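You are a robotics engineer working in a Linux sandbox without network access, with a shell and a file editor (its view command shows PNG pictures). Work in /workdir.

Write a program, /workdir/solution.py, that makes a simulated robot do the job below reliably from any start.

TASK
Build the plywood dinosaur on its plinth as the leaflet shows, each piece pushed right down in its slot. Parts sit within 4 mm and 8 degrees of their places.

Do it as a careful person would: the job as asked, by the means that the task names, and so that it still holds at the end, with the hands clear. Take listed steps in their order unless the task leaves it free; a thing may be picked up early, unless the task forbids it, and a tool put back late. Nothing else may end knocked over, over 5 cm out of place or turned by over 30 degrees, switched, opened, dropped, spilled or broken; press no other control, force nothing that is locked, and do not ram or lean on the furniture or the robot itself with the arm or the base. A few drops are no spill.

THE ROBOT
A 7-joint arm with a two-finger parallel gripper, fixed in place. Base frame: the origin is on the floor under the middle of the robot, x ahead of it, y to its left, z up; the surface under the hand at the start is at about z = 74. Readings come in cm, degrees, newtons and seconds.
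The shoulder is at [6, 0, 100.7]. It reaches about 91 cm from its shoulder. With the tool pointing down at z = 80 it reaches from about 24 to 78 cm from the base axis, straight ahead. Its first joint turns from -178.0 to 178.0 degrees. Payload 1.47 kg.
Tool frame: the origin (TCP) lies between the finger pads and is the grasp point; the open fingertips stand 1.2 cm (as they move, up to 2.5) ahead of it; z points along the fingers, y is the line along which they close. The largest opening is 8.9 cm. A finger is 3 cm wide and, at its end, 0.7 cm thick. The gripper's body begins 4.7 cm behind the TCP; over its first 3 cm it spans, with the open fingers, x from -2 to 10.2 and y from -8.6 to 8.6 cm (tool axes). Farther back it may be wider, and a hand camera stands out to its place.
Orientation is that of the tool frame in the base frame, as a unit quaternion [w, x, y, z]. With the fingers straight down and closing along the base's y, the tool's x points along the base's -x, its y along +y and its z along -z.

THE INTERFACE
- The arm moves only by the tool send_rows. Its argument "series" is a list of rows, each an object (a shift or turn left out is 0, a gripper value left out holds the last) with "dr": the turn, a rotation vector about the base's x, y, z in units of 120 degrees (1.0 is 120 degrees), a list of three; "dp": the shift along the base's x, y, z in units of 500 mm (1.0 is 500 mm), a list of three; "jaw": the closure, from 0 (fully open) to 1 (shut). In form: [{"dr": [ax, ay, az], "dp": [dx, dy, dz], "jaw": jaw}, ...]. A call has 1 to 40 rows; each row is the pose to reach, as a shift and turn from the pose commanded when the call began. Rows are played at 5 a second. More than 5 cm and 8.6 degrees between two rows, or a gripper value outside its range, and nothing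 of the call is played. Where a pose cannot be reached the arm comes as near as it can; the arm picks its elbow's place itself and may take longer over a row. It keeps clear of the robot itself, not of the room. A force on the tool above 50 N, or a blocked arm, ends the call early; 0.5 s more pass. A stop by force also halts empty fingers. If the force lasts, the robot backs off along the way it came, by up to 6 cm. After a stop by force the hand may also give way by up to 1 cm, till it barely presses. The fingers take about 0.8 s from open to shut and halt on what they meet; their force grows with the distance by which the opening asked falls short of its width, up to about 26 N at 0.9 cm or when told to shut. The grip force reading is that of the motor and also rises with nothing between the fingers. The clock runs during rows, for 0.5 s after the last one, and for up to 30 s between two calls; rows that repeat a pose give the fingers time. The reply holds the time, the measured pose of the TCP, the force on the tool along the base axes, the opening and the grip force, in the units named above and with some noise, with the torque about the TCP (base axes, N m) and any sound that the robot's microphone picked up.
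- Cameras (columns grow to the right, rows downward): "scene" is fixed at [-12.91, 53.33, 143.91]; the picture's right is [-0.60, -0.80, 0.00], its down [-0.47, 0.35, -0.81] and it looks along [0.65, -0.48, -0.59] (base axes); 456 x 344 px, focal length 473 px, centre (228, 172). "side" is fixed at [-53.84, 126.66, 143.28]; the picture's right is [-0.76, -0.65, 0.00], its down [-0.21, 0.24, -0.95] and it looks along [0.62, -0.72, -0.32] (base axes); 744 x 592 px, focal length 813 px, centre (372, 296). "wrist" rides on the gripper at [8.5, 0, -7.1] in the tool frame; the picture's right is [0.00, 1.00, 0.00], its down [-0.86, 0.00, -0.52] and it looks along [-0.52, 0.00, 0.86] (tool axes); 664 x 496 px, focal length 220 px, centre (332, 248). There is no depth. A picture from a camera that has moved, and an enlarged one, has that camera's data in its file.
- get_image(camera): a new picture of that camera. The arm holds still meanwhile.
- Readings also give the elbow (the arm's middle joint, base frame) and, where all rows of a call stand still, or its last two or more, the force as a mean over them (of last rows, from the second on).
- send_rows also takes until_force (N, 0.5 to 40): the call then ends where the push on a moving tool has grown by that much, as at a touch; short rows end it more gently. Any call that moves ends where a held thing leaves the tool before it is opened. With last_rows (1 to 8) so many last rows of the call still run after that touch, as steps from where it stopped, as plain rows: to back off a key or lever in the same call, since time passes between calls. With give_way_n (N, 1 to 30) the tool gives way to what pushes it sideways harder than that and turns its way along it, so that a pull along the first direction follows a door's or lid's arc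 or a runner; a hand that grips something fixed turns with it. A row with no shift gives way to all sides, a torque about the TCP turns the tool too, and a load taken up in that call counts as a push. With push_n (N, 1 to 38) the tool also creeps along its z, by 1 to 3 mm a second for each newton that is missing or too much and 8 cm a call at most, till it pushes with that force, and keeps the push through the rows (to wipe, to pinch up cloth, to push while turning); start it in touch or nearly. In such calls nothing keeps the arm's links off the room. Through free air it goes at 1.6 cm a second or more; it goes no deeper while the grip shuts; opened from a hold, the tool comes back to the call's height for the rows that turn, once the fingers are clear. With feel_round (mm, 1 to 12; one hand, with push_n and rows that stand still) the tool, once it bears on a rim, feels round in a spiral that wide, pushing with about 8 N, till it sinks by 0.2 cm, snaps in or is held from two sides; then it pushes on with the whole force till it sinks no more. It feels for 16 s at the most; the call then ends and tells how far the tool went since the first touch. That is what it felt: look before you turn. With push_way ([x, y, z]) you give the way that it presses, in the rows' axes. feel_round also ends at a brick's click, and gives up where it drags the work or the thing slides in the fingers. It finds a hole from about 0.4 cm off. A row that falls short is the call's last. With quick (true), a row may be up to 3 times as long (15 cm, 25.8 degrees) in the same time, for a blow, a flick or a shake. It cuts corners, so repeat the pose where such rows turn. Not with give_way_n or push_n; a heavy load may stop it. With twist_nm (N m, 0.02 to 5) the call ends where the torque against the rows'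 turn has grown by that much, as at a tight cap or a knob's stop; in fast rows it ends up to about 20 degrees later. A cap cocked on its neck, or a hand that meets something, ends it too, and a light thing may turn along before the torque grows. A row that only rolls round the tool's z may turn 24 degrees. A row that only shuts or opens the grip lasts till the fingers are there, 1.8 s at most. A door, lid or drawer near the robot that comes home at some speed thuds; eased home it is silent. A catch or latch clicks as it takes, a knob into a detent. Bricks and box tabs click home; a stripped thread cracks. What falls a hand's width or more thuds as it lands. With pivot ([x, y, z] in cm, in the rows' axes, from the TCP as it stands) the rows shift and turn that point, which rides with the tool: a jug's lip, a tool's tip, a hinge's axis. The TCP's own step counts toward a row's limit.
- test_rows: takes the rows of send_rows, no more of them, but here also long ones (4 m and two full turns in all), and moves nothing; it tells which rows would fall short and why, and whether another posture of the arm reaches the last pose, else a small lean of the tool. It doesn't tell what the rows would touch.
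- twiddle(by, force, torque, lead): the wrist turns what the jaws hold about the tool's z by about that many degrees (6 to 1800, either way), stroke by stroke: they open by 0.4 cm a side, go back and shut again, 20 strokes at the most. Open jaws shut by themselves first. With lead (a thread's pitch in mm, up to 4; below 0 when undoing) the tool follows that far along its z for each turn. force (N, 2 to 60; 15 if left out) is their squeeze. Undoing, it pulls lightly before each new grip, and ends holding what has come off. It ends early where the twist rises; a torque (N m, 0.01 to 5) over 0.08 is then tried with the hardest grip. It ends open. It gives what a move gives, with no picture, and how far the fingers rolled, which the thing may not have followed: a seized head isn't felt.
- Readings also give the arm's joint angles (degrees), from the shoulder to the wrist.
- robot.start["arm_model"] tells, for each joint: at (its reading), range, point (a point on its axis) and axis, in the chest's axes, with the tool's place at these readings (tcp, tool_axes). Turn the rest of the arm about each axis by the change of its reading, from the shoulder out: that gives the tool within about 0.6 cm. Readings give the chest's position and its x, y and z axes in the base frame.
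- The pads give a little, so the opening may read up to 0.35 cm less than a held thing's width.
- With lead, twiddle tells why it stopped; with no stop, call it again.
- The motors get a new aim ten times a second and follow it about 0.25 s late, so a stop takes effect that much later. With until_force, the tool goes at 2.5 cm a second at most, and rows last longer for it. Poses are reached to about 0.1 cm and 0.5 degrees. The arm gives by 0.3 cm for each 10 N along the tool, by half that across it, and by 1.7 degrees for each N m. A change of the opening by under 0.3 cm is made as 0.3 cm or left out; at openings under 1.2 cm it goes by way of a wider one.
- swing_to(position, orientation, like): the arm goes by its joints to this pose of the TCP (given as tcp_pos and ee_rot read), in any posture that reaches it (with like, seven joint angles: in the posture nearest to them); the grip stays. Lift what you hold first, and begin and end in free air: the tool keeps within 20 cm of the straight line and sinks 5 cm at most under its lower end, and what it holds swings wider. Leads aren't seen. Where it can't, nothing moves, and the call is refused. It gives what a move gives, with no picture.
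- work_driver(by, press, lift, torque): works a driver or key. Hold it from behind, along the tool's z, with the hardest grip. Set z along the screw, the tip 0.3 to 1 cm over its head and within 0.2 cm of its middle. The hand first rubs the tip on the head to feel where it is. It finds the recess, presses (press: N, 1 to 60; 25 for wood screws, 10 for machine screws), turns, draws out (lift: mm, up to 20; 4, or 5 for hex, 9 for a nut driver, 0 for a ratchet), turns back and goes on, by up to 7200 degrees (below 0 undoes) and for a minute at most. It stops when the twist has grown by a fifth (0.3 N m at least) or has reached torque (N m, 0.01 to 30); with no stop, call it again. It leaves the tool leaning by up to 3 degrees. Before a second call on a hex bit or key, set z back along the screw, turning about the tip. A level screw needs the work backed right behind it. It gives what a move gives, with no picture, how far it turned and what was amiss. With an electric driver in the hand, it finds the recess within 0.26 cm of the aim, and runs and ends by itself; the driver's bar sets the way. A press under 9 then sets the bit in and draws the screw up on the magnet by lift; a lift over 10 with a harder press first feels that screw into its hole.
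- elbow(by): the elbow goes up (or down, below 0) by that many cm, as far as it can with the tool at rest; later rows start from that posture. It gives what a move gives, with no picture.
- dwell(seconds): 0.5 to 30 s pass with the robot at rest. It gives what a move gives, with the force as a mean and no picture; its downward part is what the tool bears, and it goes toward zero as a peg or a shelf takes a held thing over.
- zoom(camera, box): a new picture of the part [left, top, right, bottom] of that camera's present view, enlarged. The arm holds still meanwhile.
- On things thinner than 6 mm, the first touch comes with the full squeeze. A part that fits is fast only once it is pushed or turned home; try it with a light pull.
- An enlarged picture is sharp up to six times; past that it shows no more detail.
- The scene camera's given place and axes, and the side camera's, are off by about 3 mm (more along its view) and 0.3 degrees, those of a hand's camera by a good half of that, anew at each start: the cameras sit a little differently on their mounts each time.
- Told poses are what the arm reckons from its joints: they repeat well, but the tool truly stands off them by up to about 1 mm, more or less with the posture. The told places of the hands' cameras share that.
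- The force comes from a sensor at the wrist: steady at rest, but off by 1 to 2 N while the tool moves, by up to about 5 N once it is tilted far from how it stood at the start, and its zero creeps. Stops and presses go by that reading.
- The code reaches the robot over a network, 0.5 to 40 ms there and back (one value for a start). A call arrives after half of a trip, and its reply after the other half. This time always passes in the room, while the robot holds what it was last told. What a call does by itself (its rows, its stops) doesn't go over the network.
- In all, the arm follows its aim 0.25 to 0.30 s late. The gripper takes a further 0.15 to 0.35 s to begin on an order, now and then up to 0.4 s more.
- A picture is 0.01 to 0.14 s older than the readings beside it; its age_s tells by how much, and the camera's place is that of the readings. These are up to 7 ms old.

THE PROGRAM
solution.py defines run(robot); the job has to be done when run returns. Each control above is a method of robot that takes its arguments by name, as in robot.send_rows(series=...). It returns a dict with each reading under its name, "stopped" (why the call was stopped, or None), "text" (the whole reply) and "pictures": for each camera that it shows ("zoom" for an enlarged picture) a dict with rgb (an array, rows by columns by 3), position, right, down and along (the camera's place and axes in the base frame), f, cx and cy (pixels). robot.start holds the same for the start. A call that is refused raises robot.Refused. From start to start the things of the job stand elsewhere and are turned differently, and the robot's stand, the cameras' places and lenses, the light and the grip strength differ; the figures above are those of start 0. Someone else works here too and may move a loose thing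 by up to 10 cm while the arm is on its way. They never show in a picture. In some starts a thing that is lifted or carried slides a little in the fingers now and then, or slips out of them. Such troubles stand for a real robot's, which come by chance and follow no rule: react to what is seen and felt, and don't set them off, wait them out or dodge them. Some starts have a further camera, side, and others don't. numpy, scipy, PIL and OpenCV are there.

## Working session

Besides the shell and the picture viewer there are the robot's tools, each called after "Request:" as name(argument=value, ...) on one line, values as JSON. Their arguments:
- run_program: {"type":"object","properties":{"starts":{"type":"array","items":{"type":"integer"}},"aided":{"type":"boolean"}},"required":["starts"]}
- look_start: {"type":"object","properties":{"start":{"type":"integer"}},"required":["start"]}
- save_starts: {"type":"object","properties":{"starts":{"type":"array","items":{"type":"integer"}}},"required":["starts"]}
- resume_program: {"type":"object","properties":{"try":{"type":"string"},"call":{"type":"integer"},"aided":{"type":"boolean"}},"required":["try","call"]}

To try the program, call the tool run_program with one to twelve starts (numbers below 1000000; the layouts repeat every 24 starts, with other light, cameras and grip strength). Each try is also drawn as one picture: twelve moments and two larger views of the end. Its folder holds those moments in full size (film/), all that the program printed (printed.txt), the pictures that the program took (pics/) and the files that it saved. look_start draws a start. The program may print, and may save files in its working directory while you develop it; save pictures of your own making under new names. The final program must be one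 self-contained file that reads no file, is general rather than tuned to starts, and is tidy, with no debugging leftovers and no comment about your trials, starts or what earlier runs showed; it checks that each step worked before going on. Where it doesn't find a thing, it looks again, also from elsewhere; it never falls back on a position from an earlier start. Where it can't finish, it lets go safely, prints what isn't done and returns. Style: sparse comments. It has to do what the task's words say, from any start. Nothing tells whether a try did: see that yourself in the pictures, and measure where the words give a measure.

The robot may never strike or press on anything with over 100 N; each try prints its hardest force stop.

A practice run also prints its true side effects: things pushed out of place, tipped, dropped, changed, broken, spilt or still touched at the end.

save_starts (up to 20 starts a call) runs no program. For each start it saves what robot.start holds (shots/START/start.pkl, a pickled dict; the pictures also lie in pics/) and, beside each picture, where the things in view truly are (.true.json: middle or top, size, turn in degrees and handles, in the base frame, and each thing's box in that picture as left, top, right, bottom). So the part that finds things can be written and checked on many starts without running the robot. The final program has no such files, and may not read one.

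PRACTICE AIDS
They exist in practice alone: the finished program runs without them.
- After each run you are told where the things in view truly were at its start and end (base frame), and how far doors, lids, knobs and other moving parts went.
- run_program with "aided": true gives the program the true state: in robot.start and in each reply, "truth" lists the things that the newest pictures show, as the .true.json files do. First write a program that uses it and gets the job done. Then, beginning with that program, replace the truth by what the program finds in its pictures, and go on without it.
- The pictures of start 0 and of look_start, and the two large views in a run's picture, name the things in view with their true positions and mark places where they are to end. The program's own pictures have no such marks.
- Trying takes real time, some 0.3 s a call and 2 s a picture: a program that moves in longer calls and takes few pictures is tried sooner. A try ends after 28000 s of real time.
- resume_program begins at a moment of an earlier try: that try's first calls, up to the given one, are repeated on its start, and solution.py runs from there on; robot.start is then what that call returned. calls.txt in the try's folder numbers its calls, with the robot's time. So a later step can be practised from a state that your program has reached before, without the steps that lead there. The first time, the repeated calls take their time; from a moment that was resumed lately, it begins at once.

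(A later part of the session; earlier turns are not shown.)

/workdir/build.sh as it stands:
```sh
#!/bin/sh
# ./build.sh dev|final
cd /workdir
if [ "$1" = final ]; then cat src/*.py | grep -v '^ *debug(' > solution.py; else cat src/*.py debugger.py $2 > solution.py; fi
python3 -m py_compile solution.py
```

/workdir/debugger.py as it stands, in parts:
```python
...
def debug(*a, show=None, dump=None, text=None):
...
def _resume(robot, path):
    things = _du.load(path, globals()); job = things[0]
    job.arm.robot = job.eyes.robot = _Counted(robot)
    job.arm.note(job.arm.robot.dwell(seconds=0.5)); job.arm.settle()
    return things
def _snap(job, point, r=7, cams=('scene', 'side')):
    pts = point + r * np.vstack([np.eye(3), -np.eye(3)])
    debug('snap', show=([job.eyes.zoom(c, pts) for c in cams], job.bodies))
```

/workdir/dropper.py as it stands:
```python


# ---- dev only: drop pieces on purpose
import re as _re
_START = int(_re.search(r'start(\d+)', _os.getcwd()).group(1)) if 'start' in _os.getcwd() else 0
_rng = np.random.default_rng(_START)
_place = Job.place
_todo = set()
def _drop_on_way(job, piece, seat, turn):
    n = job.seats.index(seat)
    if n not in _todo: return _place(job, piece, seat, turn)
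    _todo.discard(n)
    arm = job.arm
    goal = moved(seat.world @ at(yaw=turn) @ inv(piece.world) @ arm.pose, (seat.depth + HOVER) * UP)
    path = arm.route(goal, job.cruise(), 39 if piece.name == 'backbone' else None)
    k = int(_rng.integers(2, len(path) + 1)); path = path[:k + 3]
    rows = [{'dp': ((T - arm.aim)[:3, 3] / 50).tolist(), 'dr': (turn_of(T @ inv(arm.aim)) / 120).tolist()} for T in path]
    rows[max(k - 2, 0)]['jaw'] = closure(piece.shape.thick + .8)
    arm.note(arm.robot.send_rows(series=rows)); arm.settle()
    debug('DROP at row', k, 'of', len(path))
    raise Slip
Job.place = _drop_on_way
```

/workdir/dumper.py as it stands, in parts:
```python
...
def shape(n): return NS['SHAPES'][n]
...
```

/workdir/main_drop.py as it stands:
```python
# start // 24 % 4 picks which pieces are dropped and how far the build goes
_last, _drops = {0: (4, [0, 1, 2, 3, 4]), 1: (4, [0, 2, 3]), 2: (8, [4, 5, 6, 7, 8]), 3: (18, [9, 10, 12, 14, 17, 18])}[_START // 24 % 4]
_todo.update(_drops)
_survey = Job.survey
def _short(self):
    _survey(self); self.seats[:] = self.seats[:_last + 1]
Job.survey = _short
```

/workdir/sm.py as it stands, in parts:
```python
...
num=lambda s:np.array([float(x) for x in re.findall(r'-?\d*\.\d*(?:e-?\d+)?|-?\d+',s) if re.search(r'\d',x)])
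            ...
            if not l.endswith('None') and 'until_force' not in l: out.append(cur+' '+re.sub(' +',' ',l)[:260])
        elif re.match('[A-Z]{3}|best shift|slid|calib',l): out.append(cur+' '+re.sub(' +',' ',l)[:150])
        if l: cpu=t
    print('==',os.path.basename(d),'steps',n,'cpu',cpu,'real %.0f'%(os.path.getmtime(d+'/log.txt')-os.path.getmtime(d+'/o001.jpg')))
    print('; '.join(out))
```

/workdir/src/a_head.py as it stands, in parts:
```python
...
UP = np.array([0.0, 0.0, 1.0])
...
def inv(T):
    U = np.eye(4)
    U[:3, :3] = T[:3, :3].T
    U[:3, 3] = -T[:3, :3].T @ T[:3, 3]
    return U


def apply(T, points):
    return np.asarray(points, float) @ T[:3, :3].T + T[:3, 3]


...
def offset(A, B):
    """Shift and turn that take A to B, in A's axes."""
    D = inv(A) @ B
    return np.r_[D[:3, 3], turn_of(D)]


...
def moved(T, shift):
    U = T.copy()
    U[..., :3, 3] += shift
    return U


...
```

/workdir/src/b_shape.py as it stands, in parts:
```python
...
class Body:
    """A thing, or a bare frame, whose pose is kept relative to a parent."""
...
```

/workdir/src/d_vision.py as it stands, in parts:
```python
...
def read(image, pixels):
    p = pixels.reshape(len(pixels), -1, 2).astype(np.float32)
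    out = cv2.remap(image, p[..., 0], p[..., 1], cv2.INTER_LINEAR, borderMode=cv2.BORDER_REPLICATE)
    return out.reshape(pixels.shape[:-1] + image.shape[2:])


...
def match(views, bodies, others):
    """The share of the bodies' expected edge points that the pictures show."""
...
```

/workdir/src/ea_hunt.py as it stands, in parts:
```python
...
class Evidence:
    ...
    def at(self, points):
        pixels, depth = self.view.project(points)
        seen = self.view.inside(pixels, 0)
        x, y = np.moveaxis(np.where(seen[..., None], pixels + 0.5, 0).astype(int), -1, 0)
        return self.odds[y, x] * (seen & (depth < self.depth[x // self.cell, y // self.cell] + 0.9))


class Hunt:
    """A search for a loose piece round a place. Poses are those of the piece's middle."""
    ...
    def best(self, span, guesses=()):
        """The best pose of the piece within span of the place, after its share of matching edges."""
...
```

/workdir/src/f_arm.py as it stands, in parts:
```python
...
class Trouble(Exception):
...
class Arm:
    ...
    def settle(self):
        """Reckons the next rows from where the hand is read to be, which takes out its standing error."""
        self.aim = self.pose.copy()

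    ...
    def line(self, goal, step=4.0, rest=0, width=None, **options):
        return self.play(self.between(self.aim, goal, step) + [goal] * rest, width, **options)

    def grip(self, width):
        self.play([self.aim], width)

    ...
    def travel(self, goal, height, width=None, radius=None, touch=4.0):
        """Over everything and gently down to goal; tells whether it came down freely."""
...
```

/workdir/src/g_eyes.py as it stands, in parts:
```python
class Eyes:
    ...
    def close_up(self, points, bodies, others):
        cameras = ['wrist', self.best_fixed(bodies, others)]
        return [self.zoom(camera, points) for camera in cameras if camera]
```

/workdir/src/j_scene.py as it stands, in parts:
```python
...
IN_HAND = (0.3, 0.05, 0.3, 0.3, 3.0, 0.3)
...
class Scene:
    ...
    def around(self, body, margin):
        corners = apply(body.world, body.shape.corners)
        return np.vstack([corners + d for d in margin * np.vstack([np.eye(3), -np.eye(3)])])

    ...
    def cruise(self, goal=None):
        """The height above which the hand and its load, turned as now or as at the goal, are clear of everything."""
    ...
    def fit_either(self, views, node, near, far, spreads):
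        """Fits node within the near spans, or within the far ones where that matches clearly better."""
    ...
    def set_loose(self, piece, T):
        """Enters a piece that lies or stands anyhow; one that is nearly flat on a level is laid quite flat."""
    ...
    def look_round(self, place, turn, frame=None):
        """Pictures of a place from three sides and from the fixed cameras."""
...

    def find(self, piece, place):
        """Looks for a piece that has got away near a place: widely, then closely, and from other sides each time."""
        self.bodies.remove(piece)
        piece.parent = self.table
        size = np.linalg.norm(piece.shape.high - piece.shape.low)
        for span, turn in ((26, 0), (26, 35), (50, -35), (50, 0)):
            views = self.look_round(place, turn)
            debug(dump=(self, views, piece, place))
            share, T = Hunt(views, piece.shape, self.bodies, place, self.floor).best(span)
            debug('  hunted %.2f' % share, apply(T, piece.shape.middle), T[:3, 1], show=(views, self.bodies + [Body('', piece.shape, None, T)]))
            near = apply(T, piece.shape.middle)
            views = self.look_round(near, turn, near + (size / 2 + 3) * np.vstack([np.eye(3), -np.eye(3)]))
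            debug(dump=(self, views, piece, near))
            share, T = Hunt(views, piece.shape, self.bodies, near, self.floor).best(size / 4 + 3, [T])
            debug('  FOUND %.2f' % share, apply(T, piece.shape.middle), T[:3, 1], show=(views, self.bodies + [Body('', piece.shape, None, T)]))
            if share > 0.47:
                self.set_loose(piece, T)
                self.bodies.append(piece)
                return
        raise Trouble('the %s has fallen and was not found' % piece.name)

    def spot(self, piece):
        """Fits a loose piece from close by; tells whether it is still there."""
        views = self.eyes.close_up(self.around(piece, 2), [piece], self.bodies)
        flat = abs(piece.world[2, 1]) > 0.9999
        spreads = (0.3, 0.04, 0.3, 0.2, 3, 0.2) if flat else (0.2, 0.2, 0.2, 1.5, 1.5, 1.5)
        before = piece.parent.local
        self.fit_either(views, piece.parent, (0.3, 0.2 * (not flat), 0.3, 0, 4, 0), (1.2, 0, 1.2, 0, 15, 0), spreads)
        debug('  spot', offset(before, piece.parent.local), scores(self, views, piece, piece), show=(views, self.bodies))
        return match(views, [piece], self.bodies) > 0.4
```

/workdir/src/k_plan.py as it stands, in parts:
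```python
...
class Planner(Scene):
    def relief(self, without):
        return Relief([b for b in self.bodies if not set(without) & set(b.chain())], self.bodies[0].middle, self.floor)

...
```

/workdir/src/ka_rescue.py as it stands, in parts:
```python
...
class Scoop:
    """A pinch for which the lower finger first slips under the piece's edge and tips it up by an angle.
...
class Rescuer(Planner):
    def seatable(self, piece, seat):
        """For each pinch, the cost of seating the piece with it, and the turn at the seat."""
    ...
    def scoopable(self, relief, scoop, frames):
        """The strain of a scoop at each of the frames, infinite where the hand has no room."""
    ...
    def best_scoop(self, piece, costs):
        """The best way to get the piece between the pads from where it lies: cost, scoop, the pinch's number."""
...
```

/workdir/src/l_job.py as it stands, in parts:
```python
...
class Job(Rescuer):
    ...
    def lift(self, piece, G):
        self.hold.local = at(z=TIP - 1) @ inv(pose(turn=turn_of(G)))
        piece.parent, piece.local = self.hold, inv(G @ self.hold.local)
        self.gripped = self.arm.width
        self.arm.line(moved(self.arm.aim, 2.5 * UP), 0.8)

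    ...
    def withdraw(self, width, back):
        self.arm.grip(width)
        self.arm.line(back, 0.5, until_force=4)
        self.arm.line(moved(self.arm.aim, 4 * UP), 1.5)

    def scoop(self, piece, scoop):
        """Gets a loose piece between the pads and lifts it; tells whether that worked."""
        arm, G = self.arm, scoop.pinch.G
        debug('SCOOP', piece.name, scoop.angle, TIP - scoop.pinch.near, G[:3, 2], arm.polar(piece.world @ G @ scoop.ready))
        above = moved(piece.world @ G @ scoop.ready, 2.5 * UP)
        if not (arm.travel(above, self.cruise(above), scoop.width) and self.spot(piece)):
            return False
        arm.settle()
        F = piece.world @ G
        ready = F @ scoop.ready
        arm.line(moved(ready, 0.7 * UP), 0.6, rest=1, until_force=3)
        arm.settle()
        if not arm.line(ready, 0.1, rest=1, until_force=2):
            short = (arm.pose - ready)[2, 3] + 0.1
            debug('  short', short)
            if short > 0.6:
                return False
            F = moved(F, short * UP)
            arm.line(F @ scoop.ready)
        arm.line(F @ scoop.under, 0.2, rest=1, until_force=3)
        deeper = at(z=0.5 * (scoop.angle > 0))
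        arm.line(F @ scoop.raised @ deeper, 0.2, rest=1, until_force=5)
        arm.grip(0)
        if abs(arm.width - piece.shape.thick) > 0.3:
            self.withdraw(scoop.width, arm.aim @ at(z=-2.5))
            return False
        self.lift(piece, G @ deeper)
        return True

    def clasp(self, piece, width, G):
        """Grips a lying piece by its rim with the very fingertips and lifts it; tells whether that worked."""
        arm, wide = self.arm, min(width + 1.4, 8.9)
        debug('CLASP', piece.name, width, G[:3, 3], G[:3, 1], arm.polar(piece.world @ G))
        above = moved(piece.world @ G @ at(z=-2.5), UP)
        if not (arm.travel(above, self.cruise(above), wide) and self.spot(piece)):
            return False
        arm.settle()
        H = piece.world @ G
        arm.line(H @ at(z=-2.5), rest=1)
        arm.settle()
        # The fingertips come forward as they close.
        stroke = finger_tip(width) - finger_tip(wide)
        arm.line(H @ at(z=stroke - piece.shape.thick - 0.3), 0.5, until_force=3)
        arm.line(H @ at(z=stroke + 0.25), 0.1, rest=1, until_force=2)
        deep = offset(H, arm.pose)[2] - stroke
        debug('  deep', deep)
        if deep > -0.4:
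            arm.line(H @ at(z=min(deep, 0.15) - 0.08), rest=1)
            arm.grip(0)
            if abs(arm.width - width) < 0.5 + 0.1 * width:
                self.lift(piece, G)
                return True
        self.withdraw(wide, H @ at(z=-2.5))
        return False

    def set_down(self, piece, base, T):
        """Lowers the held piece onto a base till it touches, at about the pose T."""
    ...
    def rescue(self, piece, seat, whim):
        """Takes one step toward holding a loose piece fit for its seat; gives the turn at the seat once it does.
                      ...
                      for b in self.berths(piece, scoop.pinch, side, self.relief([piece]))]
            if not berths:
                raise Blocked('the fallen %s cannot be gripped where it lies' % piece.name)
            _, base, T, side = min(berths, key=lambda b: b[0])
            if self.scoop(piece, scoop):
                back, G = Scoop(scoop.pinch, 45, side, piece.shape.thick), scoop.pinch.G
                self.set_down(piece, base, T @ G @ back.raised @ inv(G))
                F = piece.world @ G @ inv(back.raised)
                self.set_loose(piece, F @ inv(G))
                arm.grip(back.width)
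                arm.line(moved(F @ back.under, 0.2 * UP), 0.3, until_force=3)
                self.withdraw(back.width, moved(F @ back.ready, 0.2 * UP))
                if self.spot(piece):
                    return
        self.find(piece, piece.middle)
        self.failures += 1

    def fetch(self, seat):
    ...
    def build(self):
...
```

View /workdir/v/a.png

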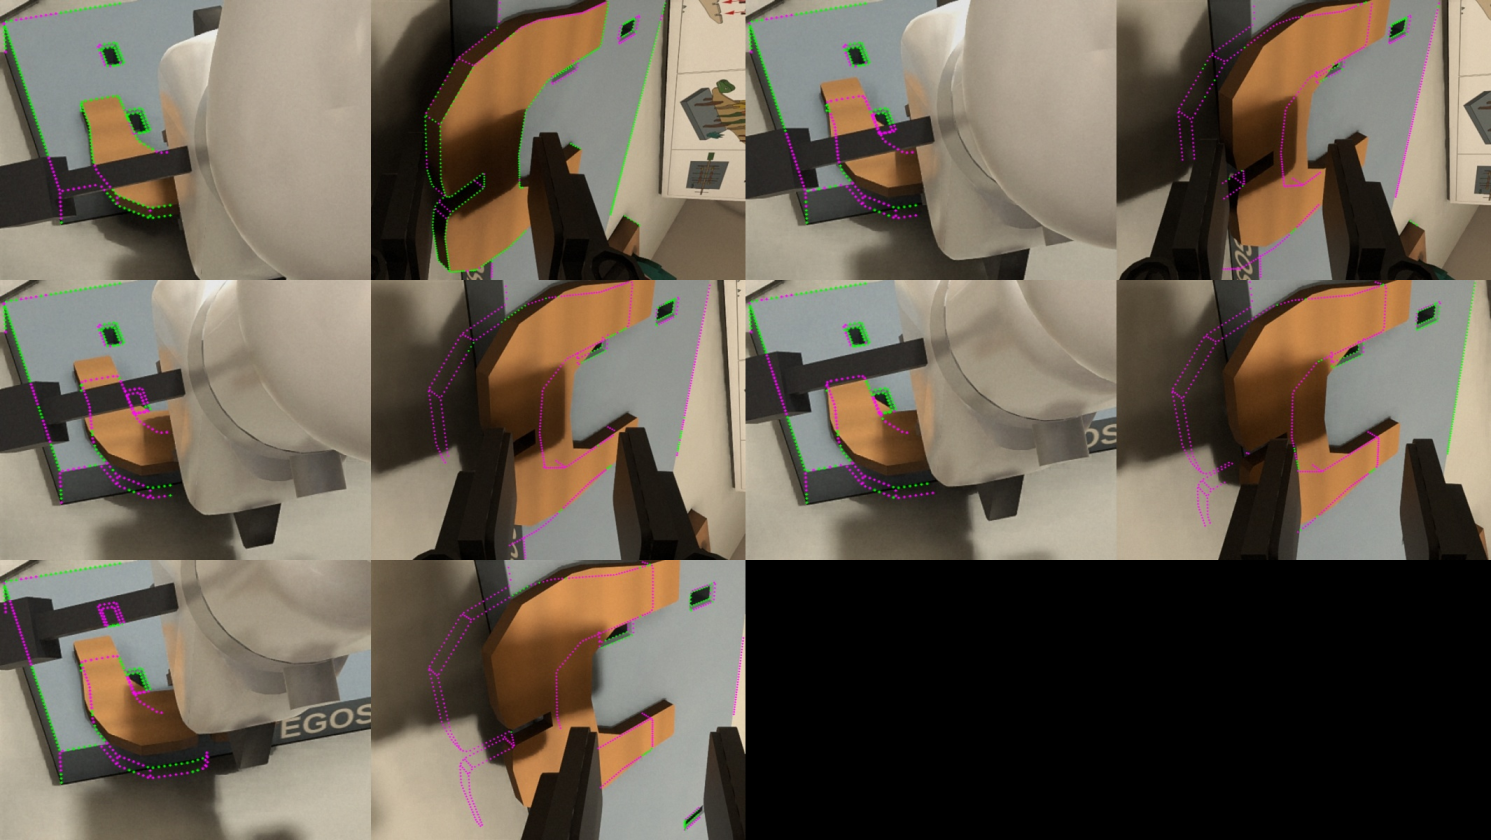

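```bash
cd /workdir; cat > v/m.py <<'E'
def run(robot):
    job, piece, seat = _resume(robot, '/workdir/runs/023_start0/d008.pk')
    arm = job.arm
    for angle, mode in ((35, 'shut'), (45, 'shut'), (35, 'open'), (40, 'shut'), (52, 'shut')):
        costs, turns = job.seatable(piece, seat)
        for _ in range(3):
            cost, scoop, i = job.best_scoop(piece, costs)
            if cost < 5: break
            job.rescue(piece, seat, 0)
        scoop = Scoop(scoop.pinch, angle, np.sign((piece.world @ scoop.pinch.G)[2, 1]), 0.6); G = scoop.pinch.G
        F = piece.world @ G; c = piece.middle; T = piece.world
        debug('VARIANT', angle, mode, job.scoopable(job.relief([piece]), scoop, F[None]))
        above = moved(F @ scoop.ready, 2.5 * UP)
        arm.travel(above, job.cruise(above), scoop.width); job.spot(piece); arm.settle(); F = piece.world @ G
        arm.line(F @ scoop.ready, 0.2, rest=1, until_force=3)
        arm.line(F @ scoop.under, 0.2, rest=1, until_force=3)
        if mode == 'shut':
            arm.grip(0); _snap(job, c, 6, ('scene', 'wrist'))
        arm.line(F @ scoop.raised, 0.3, rest=1)
        arm.grip(0)
        if abs(arm.width - .6) < .3:
            job.lift(piece, G)
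            views = job.eyes.close_up(job.around(piece, 2), [piece], job.bodies); b = job.hold.local
            job.fit_either(views, job.hold, (0.5, 0, 0.5, 0, 5, 0), (1.5, 0, 1.8, 0, 14, 0), IN_HAND)
            debug('HELD', offset(b, job.hold.local), show=(views, job.bodies))
            side = np.sign(F[2, 1]); base = job.bodies[0]
            job.set_down(piece, base, T @ G @ scoop.raised @ inv(G))
            F = piece.world @ G @ inv(scoop.raised)
            job.set_loose(piece, F @ inv(G))
            arm.grip(scoop.width)
            arm.line(moved(F @ scoop.under, 0.2 * UP), 0.3, until_force=3)
            job.withdraw(scoop.width, moved(F @ scoop.ready, 0.2 * UP))
        else:
            debug('MISSED'); job.withdraw(scoop.width, arm.aim @ at(z=-2.5))
        job.find(piece, piece.middle)
E
sh build.sh dev v/m.py
```

```text
(no output)
```

Request:
resume_program(try="023_start0", call=55, aided=true)

```text
start 0: the program ran to its end; ended at 437 s after 225 calls; force stops 0; side effects: none; picture: runs/025_start0/film.png
truly, at the start (base frame, cm): dinosaur plinth middle [53.1, -3.6, 75.0], turned -111.0 degrees; narrow leg piece middle [59.4, 34.3, 78.8], turned -108.0 degrees; wide leg piece middle [55.9, 23.3, 78.8], turned -108.0 degrees; backbone piece middle [30.5, -7.4, 79.4], turned -99.0 degrees; head piece middle [34.3, 21.7, 75.7], turned -84.0 degrees; small rib piece middle [46.8, 37.7, 78.3], turned -108.0 degrees; yellow back plate middle [44.9, -28.6, 77.1], turned -86.0 degrees; yellow back plate middle [50.9, -35.7, 77.1], turned -86.0 degrees; large rib piece middle [53.1, 36.0, 79.0], turned -108.0 degrees; orange back plate middle [45.4, -36.1, 77.7], turned -86.0 degrees; orange back plate middle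 [50.4, -28.2, 77.7], turned -86.0 degrees; large rib piece middle [49.6, 25.0, 79.0], turned -108.0 degrees; orange back plate middle [51.4, -43.2, 77.7], turned -86.0 degrees; orange back plate middle [56.4, -35.3, 77.7], turned -86.0 degrees; small rib piece middle [43.5, 27.2, 78.3], turned -108.0 degrees; yellow back plate middle [46.0, -43.6, 77.1], turned -86.0 degrees
truly, at the end (base frame, cm): dinosaur plinth middle [53.2, -3.6, 75.0], turned -112.0 degrees; narrow leg piece middle [59.4, 34.3, 78.8], turned -108.0 degrees; wide leg piece middle [53.1, 3.8, 76.3], turned 68.0 degrees; backbone piece middle [30.5, -7.4, 79.4], turned -99.0 degrees; head piece middle [34.3, 21.7, 75.7], turned -84.0 degrees; small rib piece middle [46.9, 37.7, 78.3], turned -108.0 degrees; yellow back plate middle [44.9, -28.6, 77.1], turned -86.0 degrees; yellow back plate middle [50.9, -35.7, 77.1], turned -86.0 degrees; large rib piece middle [53.1, 36.0, 79.0], turned -108.0 degrees; orange back plate middle [45.4, -36.1, 77.7], turned -86.0 degrees; orange back plate middle [50.4, -28.2, 77.7], turned -86.0 degrees; large rib piece middle [49.7, 25.0, 79.0], turned -108.0 degrees; orange back plate middle [51.4, -43.2, 77.7], turned -86.0 degrees; orange back plate middle [56.4, -35.3, 77.7], turned -86.0 degrees; small rib piece middle [43.5, 27.2, 78.3], turned -107.0 degrees; yellow back plate middle [46.0, -43.6, 77.1], turned -86.0 degrees
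```

```bash
cd /workdir; grep -A9 "VARIANT" runs/025_start0/log.txt | grep -v "either\|spot\|4.0}" | cut -c1-130 | sed 's/  */ /g' | head -50; grep "HELD\|MISSED\|FOUND\|CLASP\|set down" runs/025_start0/log.txt | sed 's/  */ /g'
```

```text
 1 VARIANT 35 shut [inf] 
 2 play 28 {} 2.577744929839982 off [ 0.07 -0.02 0.03] F [ 0.2 -0.5 0.2] w 2.6 None 
 6 play 14 {'until_force': 3} None off [-0.02 -0.07 -0.04] F [ 0.1 -0.6 0.4] w 2.6 None 
 7 play 10 {'until_force': 3} None off [-0.07 -0.02 -0.02] F [ 0.3 -0.5 0.3] w 2.6 None 
 8 play 1 {} 0 off [-0.01 -0.04 0.22] F [-1.1 -0.6 4.3] w 1.23 None 
 10 snap [002]
 11 play 15 {} None off [-0.07 -0.1 -0.01] F [ 0.1 -0.5 0. ] w 0.59 None 
--
 42 VARIANT 45 shut [0.1] 
 43 play 8 {} 3.0985281374238567 off [ 0.09 0.05 -0.01] F [ 0.2 -0.4 0.4] w 3.08 None 
 47 play 14 {'until_force': 3} None off [ 0.01 -0.02 0. ] F [ 0.3 -0.4 0.4] w 3.08 None 
 48 play 9 {'until_force': 3} None off [-0.02 -0.07 -0.02] F [ 0.2 -0.1 0.3] w 3.08 None 
 49 play 1 {} 0 off [ 0.08 -0.05 0.3 ] F [-0.9 -0.7 5.3] w 1.52 None 
 51 snap [008]
 52 play 19 {} None off [-0.06 -0.03 -0.09] F [ 0.2 -0.4 -0.1] w 0.59 None 
--
 83 VARIANT 35 open [inf] 
 84 play 9 {} 2.577744929839982 off [-0. 0.03 -0.07] F [ 0.6 -0.5 0.1] w 2.6 None 
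 88 play 14 {'until_force': 3} None off [ 0.07 -0.04 0. ] F [ 0.4 -0.5 0.3] w 2.6 None 
 89 play 10 {'until_force': 3} None off [ 0.02 -0.08 0. ] F [ 0.3 -0.5 0.3] w 2.6 None 
 90 play 15 {} None off [ 0.06 -0.06 0.05] F [ 0.6 -0.4 0.2] w 2.6 None 
 91 play 1 {} 0 off [ 0.06 -0.06 0.04] F [ 0.4 -0.5 0.2] w 0.59 None 
 92 play 4 {} None off [ 0.02 -0.06 -0.03] F [ 0.4 -0.5 0.1] w 0.59 None 
--
 143 VARIANT 40 shut [inf] 
 144 play 10 {} 2.816028875688695 off [ 0.04 -0.02 0. ] F [ 0.7 -1. 0.2] w 2.79 None 
 148 play 14 {'until_force': 3} None off [-0.04 0.01 0.03] F [ 0.3 -0.8 0.4] w 2.79 None 
 149 play 10 {'until_force': 3} None off [-0.05 -0.01 0.02] F [ 0.4 -0.6 0.3] w 2.79 None 
 150 play 1 {} 0 off [-0. 0. 0.27] F [-1. -1. 4.7] w 1.32 None 
 152 snap [022]
 153 play 17 {} None off [-0.06 0.01 -0.01] F [ 0.3 -0.6 -0.1] w 0.59 None 
--
 184 VARIANT 52 shut [0.1] 
 185 play 7 {} 3.6024827507503026 off [ 0.03 0.02 -0.01] F [ 0.3 -0.6 0.4] w 3.61 None 
 189 play 14 {'until_force': 3} None off [-0.03 0.02 0.03] F [ 0.7 -0.6 0.1] w 3.61 None 
 190 play 9 {'until_force': 3} None off [-0. -0. 0.03] F [ 0.3 -0.6 0. ] w 3.61 None 
 191 play 1 {} 0 off [0.04 0.05 0.34] F [-1.3 -0.8 5.9] w 1.65 None 
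 193 snap [028]
 194 play 21 {} None off [-0.09 -0.02 0. ] F [ 0.4 -0.4 0.5] w 0.59 None 
 15 HELD [-0.11 0.07 0.19 0.74 0.42 0.24] [003]
 20 set down [-0. -0.05 0.1 ] 
 42 FOUND 0.76 [51.67 5.58 76.37] [-0. 0. 1.] [006]
 56 HELD [-0.09 0.08 0.02 0.87 -0.07 0.06] [009]
 61 set down [0. 0.09 0.12] 
 83 FOUND 0.76 [52.92 5.16 76.38] [ 0. -0. -1.] [012]
 94 HELD [ 0.2 -0.05 -0.49 -1.84 -1.22 -0.17] [014]
 99 set down [ 0.01 -0.03 0.06] 
 121 FOUND 0.75 [54.16 4.67 76.38] [-0. 0. -1.] [017]
 121 CLASP wide leg 3.5817105263157893 [ 0. -2.13 6.31] [ 0. -0. -1.] [46.38 6.79 78.46 62.18 0. -0. 0. ] 
 137 set down [0.02 0.03 0.04] 
 157 HELD [ 0.02 -0.09 -0.07 -0.88 0.26 0.02] [023]
 162 set down [ 0.03 -0.04 -0.02] 
 184 FOUND 0.74 [51.84 4.44 76.36] [0. 0. 1.] [026]
 198 HELD [ 0. 0.12 -0.25 1.44 -0.13 0.07] [029]
 203 set down [-0.06 -0. 0.08] 
 225 FOUND 0.73 [53.18 3.8 76.37] [-0. -0. 1.] [032]
```

```bash
cd /workdir
python3 - <<'E'
def sub(f,a,b,c=1):
    s=open('src/'+f).read(); assert a in s,(f,a); open('src/'+f,'w').write(s.replace(a,b) if c==0 else s.replace(a,b,c))
sub('l_job.py','''        deeper = at(z=0.5 * (scoop.angle > 0))
        arm.line(F @ scoop.raised @ deeper, 0.2, rest=1, until_force=5)
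        arm.grip(0)
''','''        arm.grip(0)
        arm.line(F @ scoop.raised, 0.3, rest=1)
''')
sub('l_job.py',"self.lift(piece, G @ deeper)","self.lift(piece, G)")
sub('l_job.py','''                self.set_loose(piece, F @ inv(G))
                arm.grip(back.width)
                arm.line(moved(F @ back.under, 0.2 * UP), 0.3, until_force=3)
                self.withdraw(back.width, moved(F @ back.ready, 0.2 * UP))
                if self.spot(piece):
                    return
        self.find(piece, piece.middle)
        self.failures += 1
''','''                self.set_loose(piece, F @ inv(G))
                arm.grip(back.width)
                arm.line(moved(F @ back.under, 0.2 * UP), 0.3, until_force=3)
                self.withdraw(back.width, moved(F @ back.ready, 0.2 * UP))
                self.failures -= 1
        self.find(piece, piece.middle, True)
        self.failures += 1
''')
s=open('src/j_scene.py').read()
a=s.index("    def find("); b=s.index("    def spot(")
s=s[:a]+'''    def find(self, piece, place, close=False):
        """Looks for a piece that has got away near a place: widely, then closely, and from other sides each time."""
        self.bodies.remove(piece)
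        piece.parent = self.table
        size = np.linalg.norm(piece.shape.high - piece.shape.low)
        for span, turn in [(0, 0)] * close + [(26, 0), (26, 35), (50, -35), (50, 0)]:
            near, guesses = place, []
            if span:
                views = self.look_round(place, turn)
                debug(dump=(self, views, piece, place))
                share, T = Hunt(views, piece.shape, self.bodies, place, self.floor).best(span)
                debug('  hunted %.2f' % share, apply(T, piece.shape.middle), T[:3, 1], show=(views, self.bodies + [Body('', piece.shape, None, T)]))
                near, guesses = apply(T, piece.shape.middle), [T]
            views = self.look_round(near, turn, near + (size / 2 + 4) * np.vstack([np.eye(3), -np.eye(3)]))
            debug(dump=(self, views, piece, near))
            share, T = Hunt(views, piece.shape, self.bodies, near, self.floor).best(size / 4 + 4, guesses)
            debug('  FOUND %.2f' % share, apply(T, piece.shape.middle), T[:3, 1], show=(views, self.bodies + [Body('', piece.shape, None, T)]))
            if share > 0.47:
                self.set_loose(piece, T)
                self.bodies.append(piece)
                return
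        raise Trouble('the %s has fallen and was not found' % piece.name)

'''+s[b:]
open('src/j_scene.py','w').write(s)
s=open('sm.py').read()
s=s.replace("elif re.match('[A-Z]{3}|best shift|slid|calib',l): out.append(cur+' '+re.sub(' +',' ',l)[:150])","""elif l.startswith('UNW') or l.startswith('DROP'): pass
        elif l.startswith('SCOOP'): out.append(cur+' SCOOP '+' '.join(l.split('[')[0].split()[-2:])[:8])
        elif l.startswith('CLASP'): out.append(cur+' CLASP %.1f'%num(l)[0])
        elif l.startswith('SLIPPED'): out.append('\\n  '+cur+' SLIP')
        elif l.startswith('FOUND'): v=num(l); out.append('FOUND %.2f z%.1f slope%.0f #%d'%(v[0],v[3]-74,np.degrees(np.arccos(min(1,abs(v[6])))),v[7]))
        elif l.startswith('deep') and num(l)[0]<-.15 or l.startswith('short'): out.append(l[:11])
        elif l.startswith('spot'):
            v=num(l)
            if np.abs(v[:3]).max()>.25 or np.abs(v[3:6]).max()>3 or v[6:8].mean()<.55: out.append('spot%s #%d'%(np.round(v[:8],1).tolist(),v[-1]))
        elif re.match('[A-Z]{3}|best shift|slid',l): out.append(cur+' '+re.sub(' +',' ',l)[:150])""").replace("'cpu',cpu","'calls',cpu")
open('sm.py','w').write(s)
E
cat dropper.py main_drop.py > v/m.py; sh build.sh dev v/m.py
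```

```text
(no output)
```

Request:
run_program(starts=[0,4,9,29,34,49,59], aided=true)

```text
start 0: the program ran to its end; ended at 197 s after 103 calls; force stops 0; side effects: none; picture: runs/026_start0/film.png
truly, at the start (base frame, cm): dinosaur plinth middle [53.1, -3.6, 75.0], turned -111.0 degrees; narrow leg piece middle [59.4, 34.3, 78.8], turned -108.0 degrees; wide leg piece middle [55.9, 23.3, 78.8], turned -108.0 degrees; backbone piece middle [30.5, -7.4, 79.4], turned -99.0 degrees; head piece middle [34.3, 21.7, 75.7], turned -84.0 degrees; small rib piece middle [46.8, 37.7, 78.3], turned -108.0 degrees; yellow back plate middle [44.9, -28.6, 77.1], turned -86.0 degrees; yellow back plate middle [50.9, -35.7, 77.1], turned -86.0 degrees; large rib piece middle [53.1, 36.0, 79.0], turned -108.0 degrees; orange back plate middle [45.4, -36.1, 77.7], turned -86.0 degrees; orange back plate middle [50.4, -28.2, 77.7], turned -86.0 degrees; large rib piece middle [49.6, 25.0, 79.0], turned -108.0 degrees; orange back plate middle [51.4, -43.2, 77.7], turned -86.0 degrees; orange back plate middle [56.4, -35.3, 77.7], turned -86.0 degrees; small rib piece middle [43.5, 27.2, 78.3], turned -108.0 degrees; yellow back plate middle [46.0, -43.6, 77.1], turned -86.0 degrees
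truly, at the end (base frame, cm): dinosaur plinth middle [53.2, -3.6, 75.0], turned -112.0 degrees; narrow leg piece middle [82.7, 17.7, 77.7], turned 120.0 degrees; wide leg piece middle [51.3, -8.2, 78.8], turned -22.0 degrees; backbone piece middle [30.5, -7.4, 79.4], turned -99.0 degrees; head piece middle [34.3, 21.7, 75.7], turned -84.0 degrees; small rib piece middle [46.9, 37.7, 78.3], turned -108.0 degrees; yellow back plate middle [44.9, -28.6, 77.1], turned -86.0 degrees; yellow back plate middle [50.9, -35.7, 77.1], turned -86.0 degrees; large rib piece middle [53.2, 36.0, 79.0], turned -108.0 degrees; orange back plate middle [45.4, -36.1, 77.7], turned -86.0 degrees; orange back plate middle [50.4, -28.2, 77.7], turned -86.0 degrees; large rib piece middle [49.7, 25.0, 79.0], turned -108.0 degrees; orange back plate middle [51.4, -43.2, 77.7], turned -86.0 degrees; orange back plate middle [56.4, -35.3, 77.7], turned -86.0 degrees; small rib piece middle [43.6, 27.2, 78.3], turned -108.0 degrees; yellow back plate middle [46.0, -43.6, 77.1], turned -86.0 degrees
Not finished: the fallen narrow leg cannot be gripped where it lies.

start 4: the program ran to its end; ended at 328 s after 173 calls; force stops 0; side effects: none; picture: runs/026_start4/film.png
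truly, at the start (base frame, cm): dinosaur plinth middle [34.1, 50.2, 75.0], turned 114.0 degrees; narrow leg piece middle [12.2, 79.0, 78.8], turned -43.0 degrees; wide leg piece middle [20.6, 71.1, 78.8], turned -43.0 degrees; backbone piece middle [22.5, 28.9, 79.4], turned -39.0 degrees; head piece middle [4.5, 49.4, 75.7], turned -51.0 degrees; small rib piece middle [3.6, 69.2, 78.3], turned -43.0 degrees; yellow back plate middle [45.8, 26.8, 77.1], turned -51.0 degrees; yellow back plate middle [54.8, 24.4, 77.1], turned -51.0 degrees; large rib piece middle [7.9, 74.1, 79.0], turned -43.0 degrees; orange back plate middle [50.5, 21.0, 77.7], turned -51.0 degrees; orange back plate middle [50.1, 30.3, 77.7], turned -51.0 degrees; large rib piece middle [16.3, 66.2, 79.0], turned -43.0 degrees; orange back plate middle [59.5, 18.5, 77.7], turned -51.0 degrees; orange back plate middle [59.1, 27.8, 77.7], turned -51.0 degrees; small rib piece middle [11.7, 61.6, 78.3], turned -43.0 degrees; yellow back plate middle [55.2, 15.1, 77.1], turned -51.0 degrees
truly, at the end (base frame, cm): dinosaur plinth middle [34.1, 50.2, 75.0], turned 114.0 degrees; narrow leg piece middle [38.1, 41.0, 78.8], turned 24.0 degrees; wide leg piece middle [32.1, 54.7, 78.8], turned 24.0 degrees; backbone piece middle [22.5, 28.9, 79.4], turned -39.0 degrees; head piece middle [4.5, 49.4, 75.7], turned -51.0 degrees; small rib piece middle [3.6, 69.1, 78.3], turned -43.0 degrees; yellow back plate middle [45.8, 26.8, 77.1], turned -51.0 degrees; yellow back plate middle [54.8, 24.4, 77.1], turned -51.0 degrees; large rib piece middle [7.9, 74.1, 79.0], turned -43.0 degrees; orange back plate middle [50.5, 20.9, 77.7], turned -51.0 degrees; orange back plate middle [50.1, 30.2,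 77.7], turned -51.0 degrees; large rib piece middle [16.3, 66.2, 79.0], turned -43.0 degrees; orange back plate middle [59.5, 18.5, 77.7], turned -51.0 degrees; orange back plate middle [59.1, 27.8, 77.7], turned -51.0 degrees; small rib piece middle [11.6, 61.6, 78.3], turned -43.0 degrees; yellow back plate middle [55.2, 15.1, 77.1], turned -51.0 degrees
Not finished: the fallen fern cannot be gripped where it lies.

start 9: the program ran to its end; ended at 60 s after 31 calls; force stops 0; side effects: none; picture: runs/026_start9/film.png
truly, at the start (base frame, cm): dinosaur plinth middle [53.8, 1.9, 75.0], turned -92.0 degrees; narrow leg piece middle [57.2, 38.0, 78.8], turned -83.0 degrees; wide leg piece middle [58.5, 26.5, 78.8], turned -83.0 degrees; backbone piece middle [34.3, 3.9, 79.4], turned -82.0 degrees; head piece middle [31.0, 29.6, 75.7], turned -153.0 degrees; small rib piece middle [44.4, 36.0, 78.3], turned -83.0 degrees; yellow back plate middle [41.7, -23.7, 77.1], turned -88.0 degrees; yellow back plate middle [47.5, -30.9, 77.1], turned -88.0 degrees; large rib piece middle [50.8, 37.0, 79.0], turned -83.0 degrees; orange back plate middle [42.0, -31.2, 77.7], turned -88.0 degrees; orange back plate middle [47.2, -23.5, 77.7], turned -88.0 degrees; large rib piece middle [52.1, 25.5, 79.0], turned -83.0 degrees; orange back plate middle [47.9, -38.4, 77.7], turned -88.0 degrees; orange back plate middle [53.0, -30.7, 77.7], turned -88.0 degrees; small rib piece middle [45.6, 25.1, 78.3], turned -83.0 degrees; yellow back plate middle [42.4, -38.7, 77.1], turned -88.0 degrees
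truly, at the end (base frame, cm): dinosaur plinth middle [53.8, 1.9, 75.0], turned -92.0 degrees; narrow leg piece middle [57.3, 38.0, 78.8], turned -83.0 degrees; wide leg piece middle [78.4, 25.4, 74.5], turned 99.0 degrees; backbone piece middle [34.3, 3.9, 79.4], turned -82.0 degrees; head piece middle [31.0, 29.6, 75.7], turned -153.0 degrees; small rib piece middle [44.4, 36.0, 78.3], turned -83.0 degrees; yellow back plate middle [41.7, -23.7, 77.1], turned -88.0 degrees; yellow back plate middle [47.5, -30.9, 77.1], turned -88.0 degrees; large rib piece middle [50.9, 37.0, 79.0], turned -83.0 degrees; orange back plate middle [42.0, -31.2, 77.7], turned -88.0 degrees; orange back plate middle [47.2, -23.5, 77.7], turned -88.0 degrees; large rib piece middle [52.2, 25.5, 79.0], turned -83.0 degrees; orange back plate middle [47.9, -38.4, 77.7], turned -88.0 degrees; orange back plate middle [53.0, -30.7, 77.7], turned -88.0 degrees; small rib piece middle [45.7, 25.1, 78.3], turned -83.0 degrees; yellow back plate middle [42.4, -38.7, 77.1], turned -88.0 degrees
Not finished: the fallen wide leg cannot be gripped where it lies.

start 29: the program ran to its end; ended at 215 s after 124 calls; force stops 0; side effects: none; picture: runs/026_start29/film.png
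truly, at the start (base frame, cm): dinosaur plinth middle [46.8, 42.5, 75.0], turned 148.0 degrees; narrow leg piece middle [17.2, 76.4, 78.8], turned -49.0 degrees; wide leg piece middle [24.7, 67.7, 78.8], turned -49.0 degrees; backbone piece middle [31.6, 28.3, 79.4], turned -61.0 degrees; head piece middle [9.7, 53.1, 75.7], turned -96.0 degrees; small rib piece middle [7.7, 67.6, 78.3], turned -49.0 degrees; yellow back plate middle [60.0, 11.5, 77.1], turned -19.0 degrees; yellow back plate middle [68.8, 14.3, 77.1], turned -19.0 degrees; large rib piece middle [12.4, 72.0, 79.0], turned -49.0 degrees; orange back plate middle [67.1, 9.1, 77.7], turned -19.0 degrees; orange back plate middle [61.7, 16.7, 77.7], turned -19.0 degrees; large rib piece middle [20.0, 63.3, 79.0], turned -49.0 degrees; orange back plate middle [75.9, 11.9, 77.7], turned -19.0 degrees; orange back plate middle [70.6, 19.5, 77.7], turned -19.0 degrees; small rib piece middle [14.9, 59.2, 78.3], turned -49.0 degrees; yellow back plate middle [74.2, 6.7, 77.1], turned -19.0 degrees
truly, at the end (base frame, cm): dinosaur plinth middle [46.8, 42.5, 75.0], turned 148.0 degrees; narrow leg piece middle [55.2, 37.2, 78.8], turned -122.0 degrees; wide leg piece middle [42.5, 45.2, 78.8], turned -122.0 degrees; backbone piece middle [31.6, 28.3, 79.4], turned -61.0 degrees; head piece middle [9.7, 53.1, 75.7], turned -96.0 degrees; small rib piece middle [7.7, 67.6, 78.3], turned -49.0 degrees; yellow back plate middle [60.0, 11.5, 77.1], turned -19.0 degrees; yellow back plate middle [68.8, 14.3, 77.1], turned -19.0 degrees; large rib piece middle [12.5, 72.1, 79.0], turned -49.0 degrees; orange back plate middle [67.1, 9.1, 77.7], turned -19.0 degrees; orange back plate middle [61.7, 16.7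, 77.7], turned -19.0 degrees; large rib piece middle [20.0, 63.3, 79.0], turned -49.0 degrees; orange back plate middle [75.9, 11.9, 77.7], turned -19.0 degrees; orange back plate middle [70.6, 19.5, 77.7], turned -19.0 degrees; small rib piece middle [14.9, 59.3, 78.3], turned -49.0 degrees; yellow back plate middle [74.2, 6.7, 77.1], turned -19.0 degrees
Not finished: the fallen fern cannot be gripped where it lies.

start 34: the program ran to its end; ended at 13 s after 6 calls; force stops 0; side effects: none; picture: runs/026_start34/film.png
truly, at the start (base frame, cm): dinosaur plinth middle [48.5, 27.2, 75.0], turned 129.0 degrees; narrow leg piece middle [30.9, 65.7, 78.8], turned -45.0 degrees; wide leg piece middle [38.9, 57.5, 78.8], turned -45.0 degrees; backbone piece middle [42.1, 12.4, 79.4], turned -46.0 degrees; head piece middle [25.1, 36.6, 75.7], turned 82.0 degrees; small rib piece middle [22.0, 56.2, 78.3], turned -45.0 degrees; yellow back plate middle [60.6, 8.0, 77.1], turned -58.0 degrees; yellow back plate middle [69.3, 4.6, 77.1], turned -58.0 degrees; large rib piece middle [26.4, 61.0, 79.0], turned -45.0 degrees; orange back plate middle [64.7, 1.7, 77.7], turned -58.0 degrees; orange back plate middle [65.3, 11.0, 77.7], turned -58.0 degrees; large rib piece middle [34.5, 52.8, 79.0], turned -45.0 degrees; orange back plate middle [73.3, -1.7, 77.7], turned -58.0 degrees; orange back plate middle [73.9, 7.6, 77.7], turned -58.0 degrees; small rib piece middle [29.7, 48.4, 78.3], turned -45.0 degrees; yellow back plate middle [68.7, -4.7, 77.1], turned -58.0 degrees
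truly, at the end (base frame, cm): dinosaur plinth middle [48.5, 27.2, 75.0], turned 129.0 degrees; narrow leg piece middle [30.9, 65.7, 78.8], turned -45.0 degrees; wide leg piece middle [38.9, 57.5, 78.8], turned -45.0 degrees; backbone piece middle [42.1, 12.4, 79.4], turned -46.0 degrees; head piece middle [25.1, 36.6, 75.7], turned 82.0 degrees; small rib piece middle [22.0, 56.2, 78.3], turned -45.0 degrees; yellow back plate middle [60.6, 8.0, 77.1], turned -58.0 degrees; yellow back plate middle [69.3, 4.6, 77.1], turned -58.0 degrees; large rib piece middle [26.4, 61.0, 79.0], turned -45.0 degrees; orange back plate middle [64.7, 1.7, 77.7], turned -58.0 degrees; orange back plate middle [65.3, 11.0, 77.7], turned -58.0 degrees; large rib piece middle [34.5, 52.8, 79.0], turned -45.0 degrees; orange back plate middle [73.3, -1.7, 77.7], turned -58.0 degrees; orange back plate middle [73.9, 7.6, 77.7], turned -58.0 degrees; small rib piece middle [29.7, 48.4, 78.3], turned -45.0 degrees; yellow back plate middle [68.7, -4.7, 77.1], turned -58.0 degrees
Not finished: the plate rack was not found.

start 49: the program ran to its end; ended at 489 s after 262 calls; force stops 0; side effects: dino rib2 is still touched; picture: runs/026_start49/film.png
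truly, at the start (base frame, cm): dinosaur plinth middle [40.7, 45.9, 75.0], turned -62.0 degrees; narrow leg piece middle [20.8, 81.6, 78.8], turned -46.0 degrees; wide leg piece middle [28.8, 73.4, 78.8], turned -46.0 degrees; backbone piece middle [30.9, 29.9, 79.4], turned -47.0 degrees; head piece middle [18.5, 54.9, 75.7], turned -125.0 degrees; small rib piece middle [11.8, 72.3, 78.3], turned -46.0 degrees; yellow back plate middle [53.4, 24.6, 77.1], turned -61.0 degrees; yellow back plate middle [61.8, 20.8, 77.1], turned -61.0 degrees; large rib piece middle [16.2, 77.0, 79.0], turned -46.0 degrees; orange back plate middle [57.0, 18.1, 77.7], turned -61.0 degrees; orange back plate middle [58.1, 27.3, 77.7], turned -61.0 degrees; large rib piece middle [24.3, 68.6, 79.0], turned -46.0 degrees; orange back plate middle [65.5, 14.3, 77.7], turned -61.0 degrees; orange back plate middle [66.6, 23.5, 77.7], turned -61.0 degrees; small rib piece middle [19.4, 64.3, 78.3], turned -46.0 degrees; yellow back plate middle [60.7, 11.6, 77.1], turned -61.0 degrees
truly, at the end (base frame, cm): dinosaur plinth middle [40.7, 45.9, 75.0], turned -62.0 degrees; narrow leg piece middle [36.0, 54.7, 78.8], turned -152.0 degrees; wide leg piece middle [43.1, 41.5, 78.8], turned -152.0 degrees; backbone piece middle [41.6, 44.2, 84.3], turned -62.0 degrees; head piece middle [31.8, 62.7, 84.8], turned -62.0 degrees; small rib piece middle [37.2, 52.5, 84.8], turned 24.0 degrees; yellow back plate middle [53.3, 24.6, 77.1], turned -61.0 degrees; yellow back plate middle [61.8, 20.8, 77.1], turned -60.0 degrees; large rib piece middle [14.8, 73.3, 79.0], turned -45.0 degrees; orange back plate middle [57.0, 18.1, 77.7], turned -60.0 degrees; orange back plate middle [58.1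, 27.3, 77.7], turned -61.0 degrees; large rib piece middle [37.2, 45.7, 96.5], turned 18.0 degrees; orange back plate middle [65.5, 14.3, 77.7], turned -60.0 degrees; orange back plate middle [66.6, 23.5, 77.7], turned -60.0 degrees; small rib piece middle [18.0, 60.8, 78.3], turned -45.0 degrees; yellow back plate middle [60.7, 11.6, 77.1], turned -60.0 degrees
Not finished: the arm was held up on its way (out of reach).

start 59: the program ran to its end; ended at 78 s after 50 calls; force stops 0; side effects: dino hind legs is still touched; picture: runs/026_start59/film.png
truly, at the start (base frame, cm): dinosaur plinth middle [46.1, 42.3, 75.0], turned -19.0 degrees; narrow leg piece middle [23.1, 74.5, 78.8], turned -37.0 degrees; wide leg piece middle [32.3, 67.6, 78.8], turned -37.0 degrees; backbone piece middle [32.3, 27.8, 79.4], turned -37.0 degrees; head piece middle [12.8, 46.5, 75.7], turned 174.0 degrees; small rib piece middle [15.7, 63.8, 78.3], turned -37.0 degrees; yellow back plate middle [54.5, 12.9, 77.1], turned -49.0 degrees; yellow back plate middle [63.6, 10.9, 77.1], turned -49.0 degrees; large rib piece middle [19.3, 69.2, 79.0], turned -37.0 degrees; orange back plate middle [59.4, 7.3, 77.7], turned -49.0 degrees; orange back plate middle [58.7, 16.5, 77.7], turned -49.0 degrees; large rib piece middle [28.6, 62.2, 79.0], turned -37.0 degrees; orange back plate middle [68.5, 5.2, 77.7], turned -49.0 degrees; orange back plate middle [67.8, 14.5, 77.7], turned -49.0 degrees; small rib piece middle [24.4, 57.2, 78.3], turned -37.0 degrees; yellow back plate middle [64.4, 1.6, 77.1], turned -49.0 degrees
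truly, at the end (base frame, cm): dinosaur plinth middle [46.1, 43.1, 75.0], turned -20.0 degrees; narrow leg piece middle [21.9, 70.9, 78.8], turned -37.0 degrees; wide leg piece middle [37.8, 44.8, 96.2], turned -66.0 degrees; backbone piece middle [32.3, 27.8, 79.4], turned -37.0 degrees; head piece middle [12.8, 46.5, 75.7], turned 174.0 degrees; small rib piece middle [14.5, 60.3, 78.3], turned -37.0 degrees; yellow back plate middle [54.5, 12.9, 77.1], turned -49.0 degrees; yellow back plate middle [63.6, 10.9, 77.1], turned -49.0 degrees; large rib piece middle [18.2, 65.6, 79.0], turned -37.0 degrees; orange back plate middle [59.4, 7.3, 77.7], turned -49.0 degrees; orange back plate middle [58.7, 16.5, 77.7], turned -49.0 degrees; large rib piece middle [27.3, 58.7, 79.0], turned -37.0 degrees; orange back plate middle [68.5, 5.2, 77.7], turned -49.0 degrees; orange back plate middle [67.8, 14.5, 77.7], turned -49.0 degrees; small rib piece middle [23.5, 53.4, 78.3], turned -37.0 degrees; yellow back plate middle [64.4, 1.6, 77.1], turned -49.0 degrees
Not finished: the wide leg could not be lined up with its slot.
```

```bash
cd /workdir; python3 sm.py 026
```

```text
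== 026_start0 steps 2 calls   103 real 201

  1.widel SLIP; FOUND 0.78 z2.4 slope0 #4; 1.widel CLASP 3.6; 1.widel SCOOP 52 1.35; 1.widel w0.14@0.82 F0.2; 
  2.narrl SLIP; FOUND 0.83 z3.8 slope90 #14; 2.narrl TROUBLE the fallen narrow leg cannot be gripped where it lies
== 026_start29 steps 3 calls   124 real 249

  1.widel SLIP; FOUND 0.70 z2.3 slope0 #4; 1.widel CLASP 3.6; 1.widel SCOOP 52 1.35; 1.widel w0.14@0.73 F-0.1; 2.narrl hold[-0.0, 0.1, -0.6, 2.3] #013; 
  3.fernf SLIP; FOUND 0.70 z1.4 slope23 #19; 3.fernf TROUBLE the fallen fern cannot be gripped where it liesTraceback (most recent call last):
  File "/workdir/sm.py", line 37, in <module>
    print('==',os.path.basename(d),'steps',n,'calls',cpu,'real %.0f'%(os.path.getmtime(d+'/log.txt')-os.path.getmtime(d+'/o001.jpg')))
                                                                                                     ~~~~~~~~~~~~~~~~^^^^^^^^^^^^^^^
  File "<frozen genericpath>", line 91, in getmtime
FileNotFoundError: [Errno 2] No such file or directory: '/workdir/runs/026_start34/o001.jpg'
```

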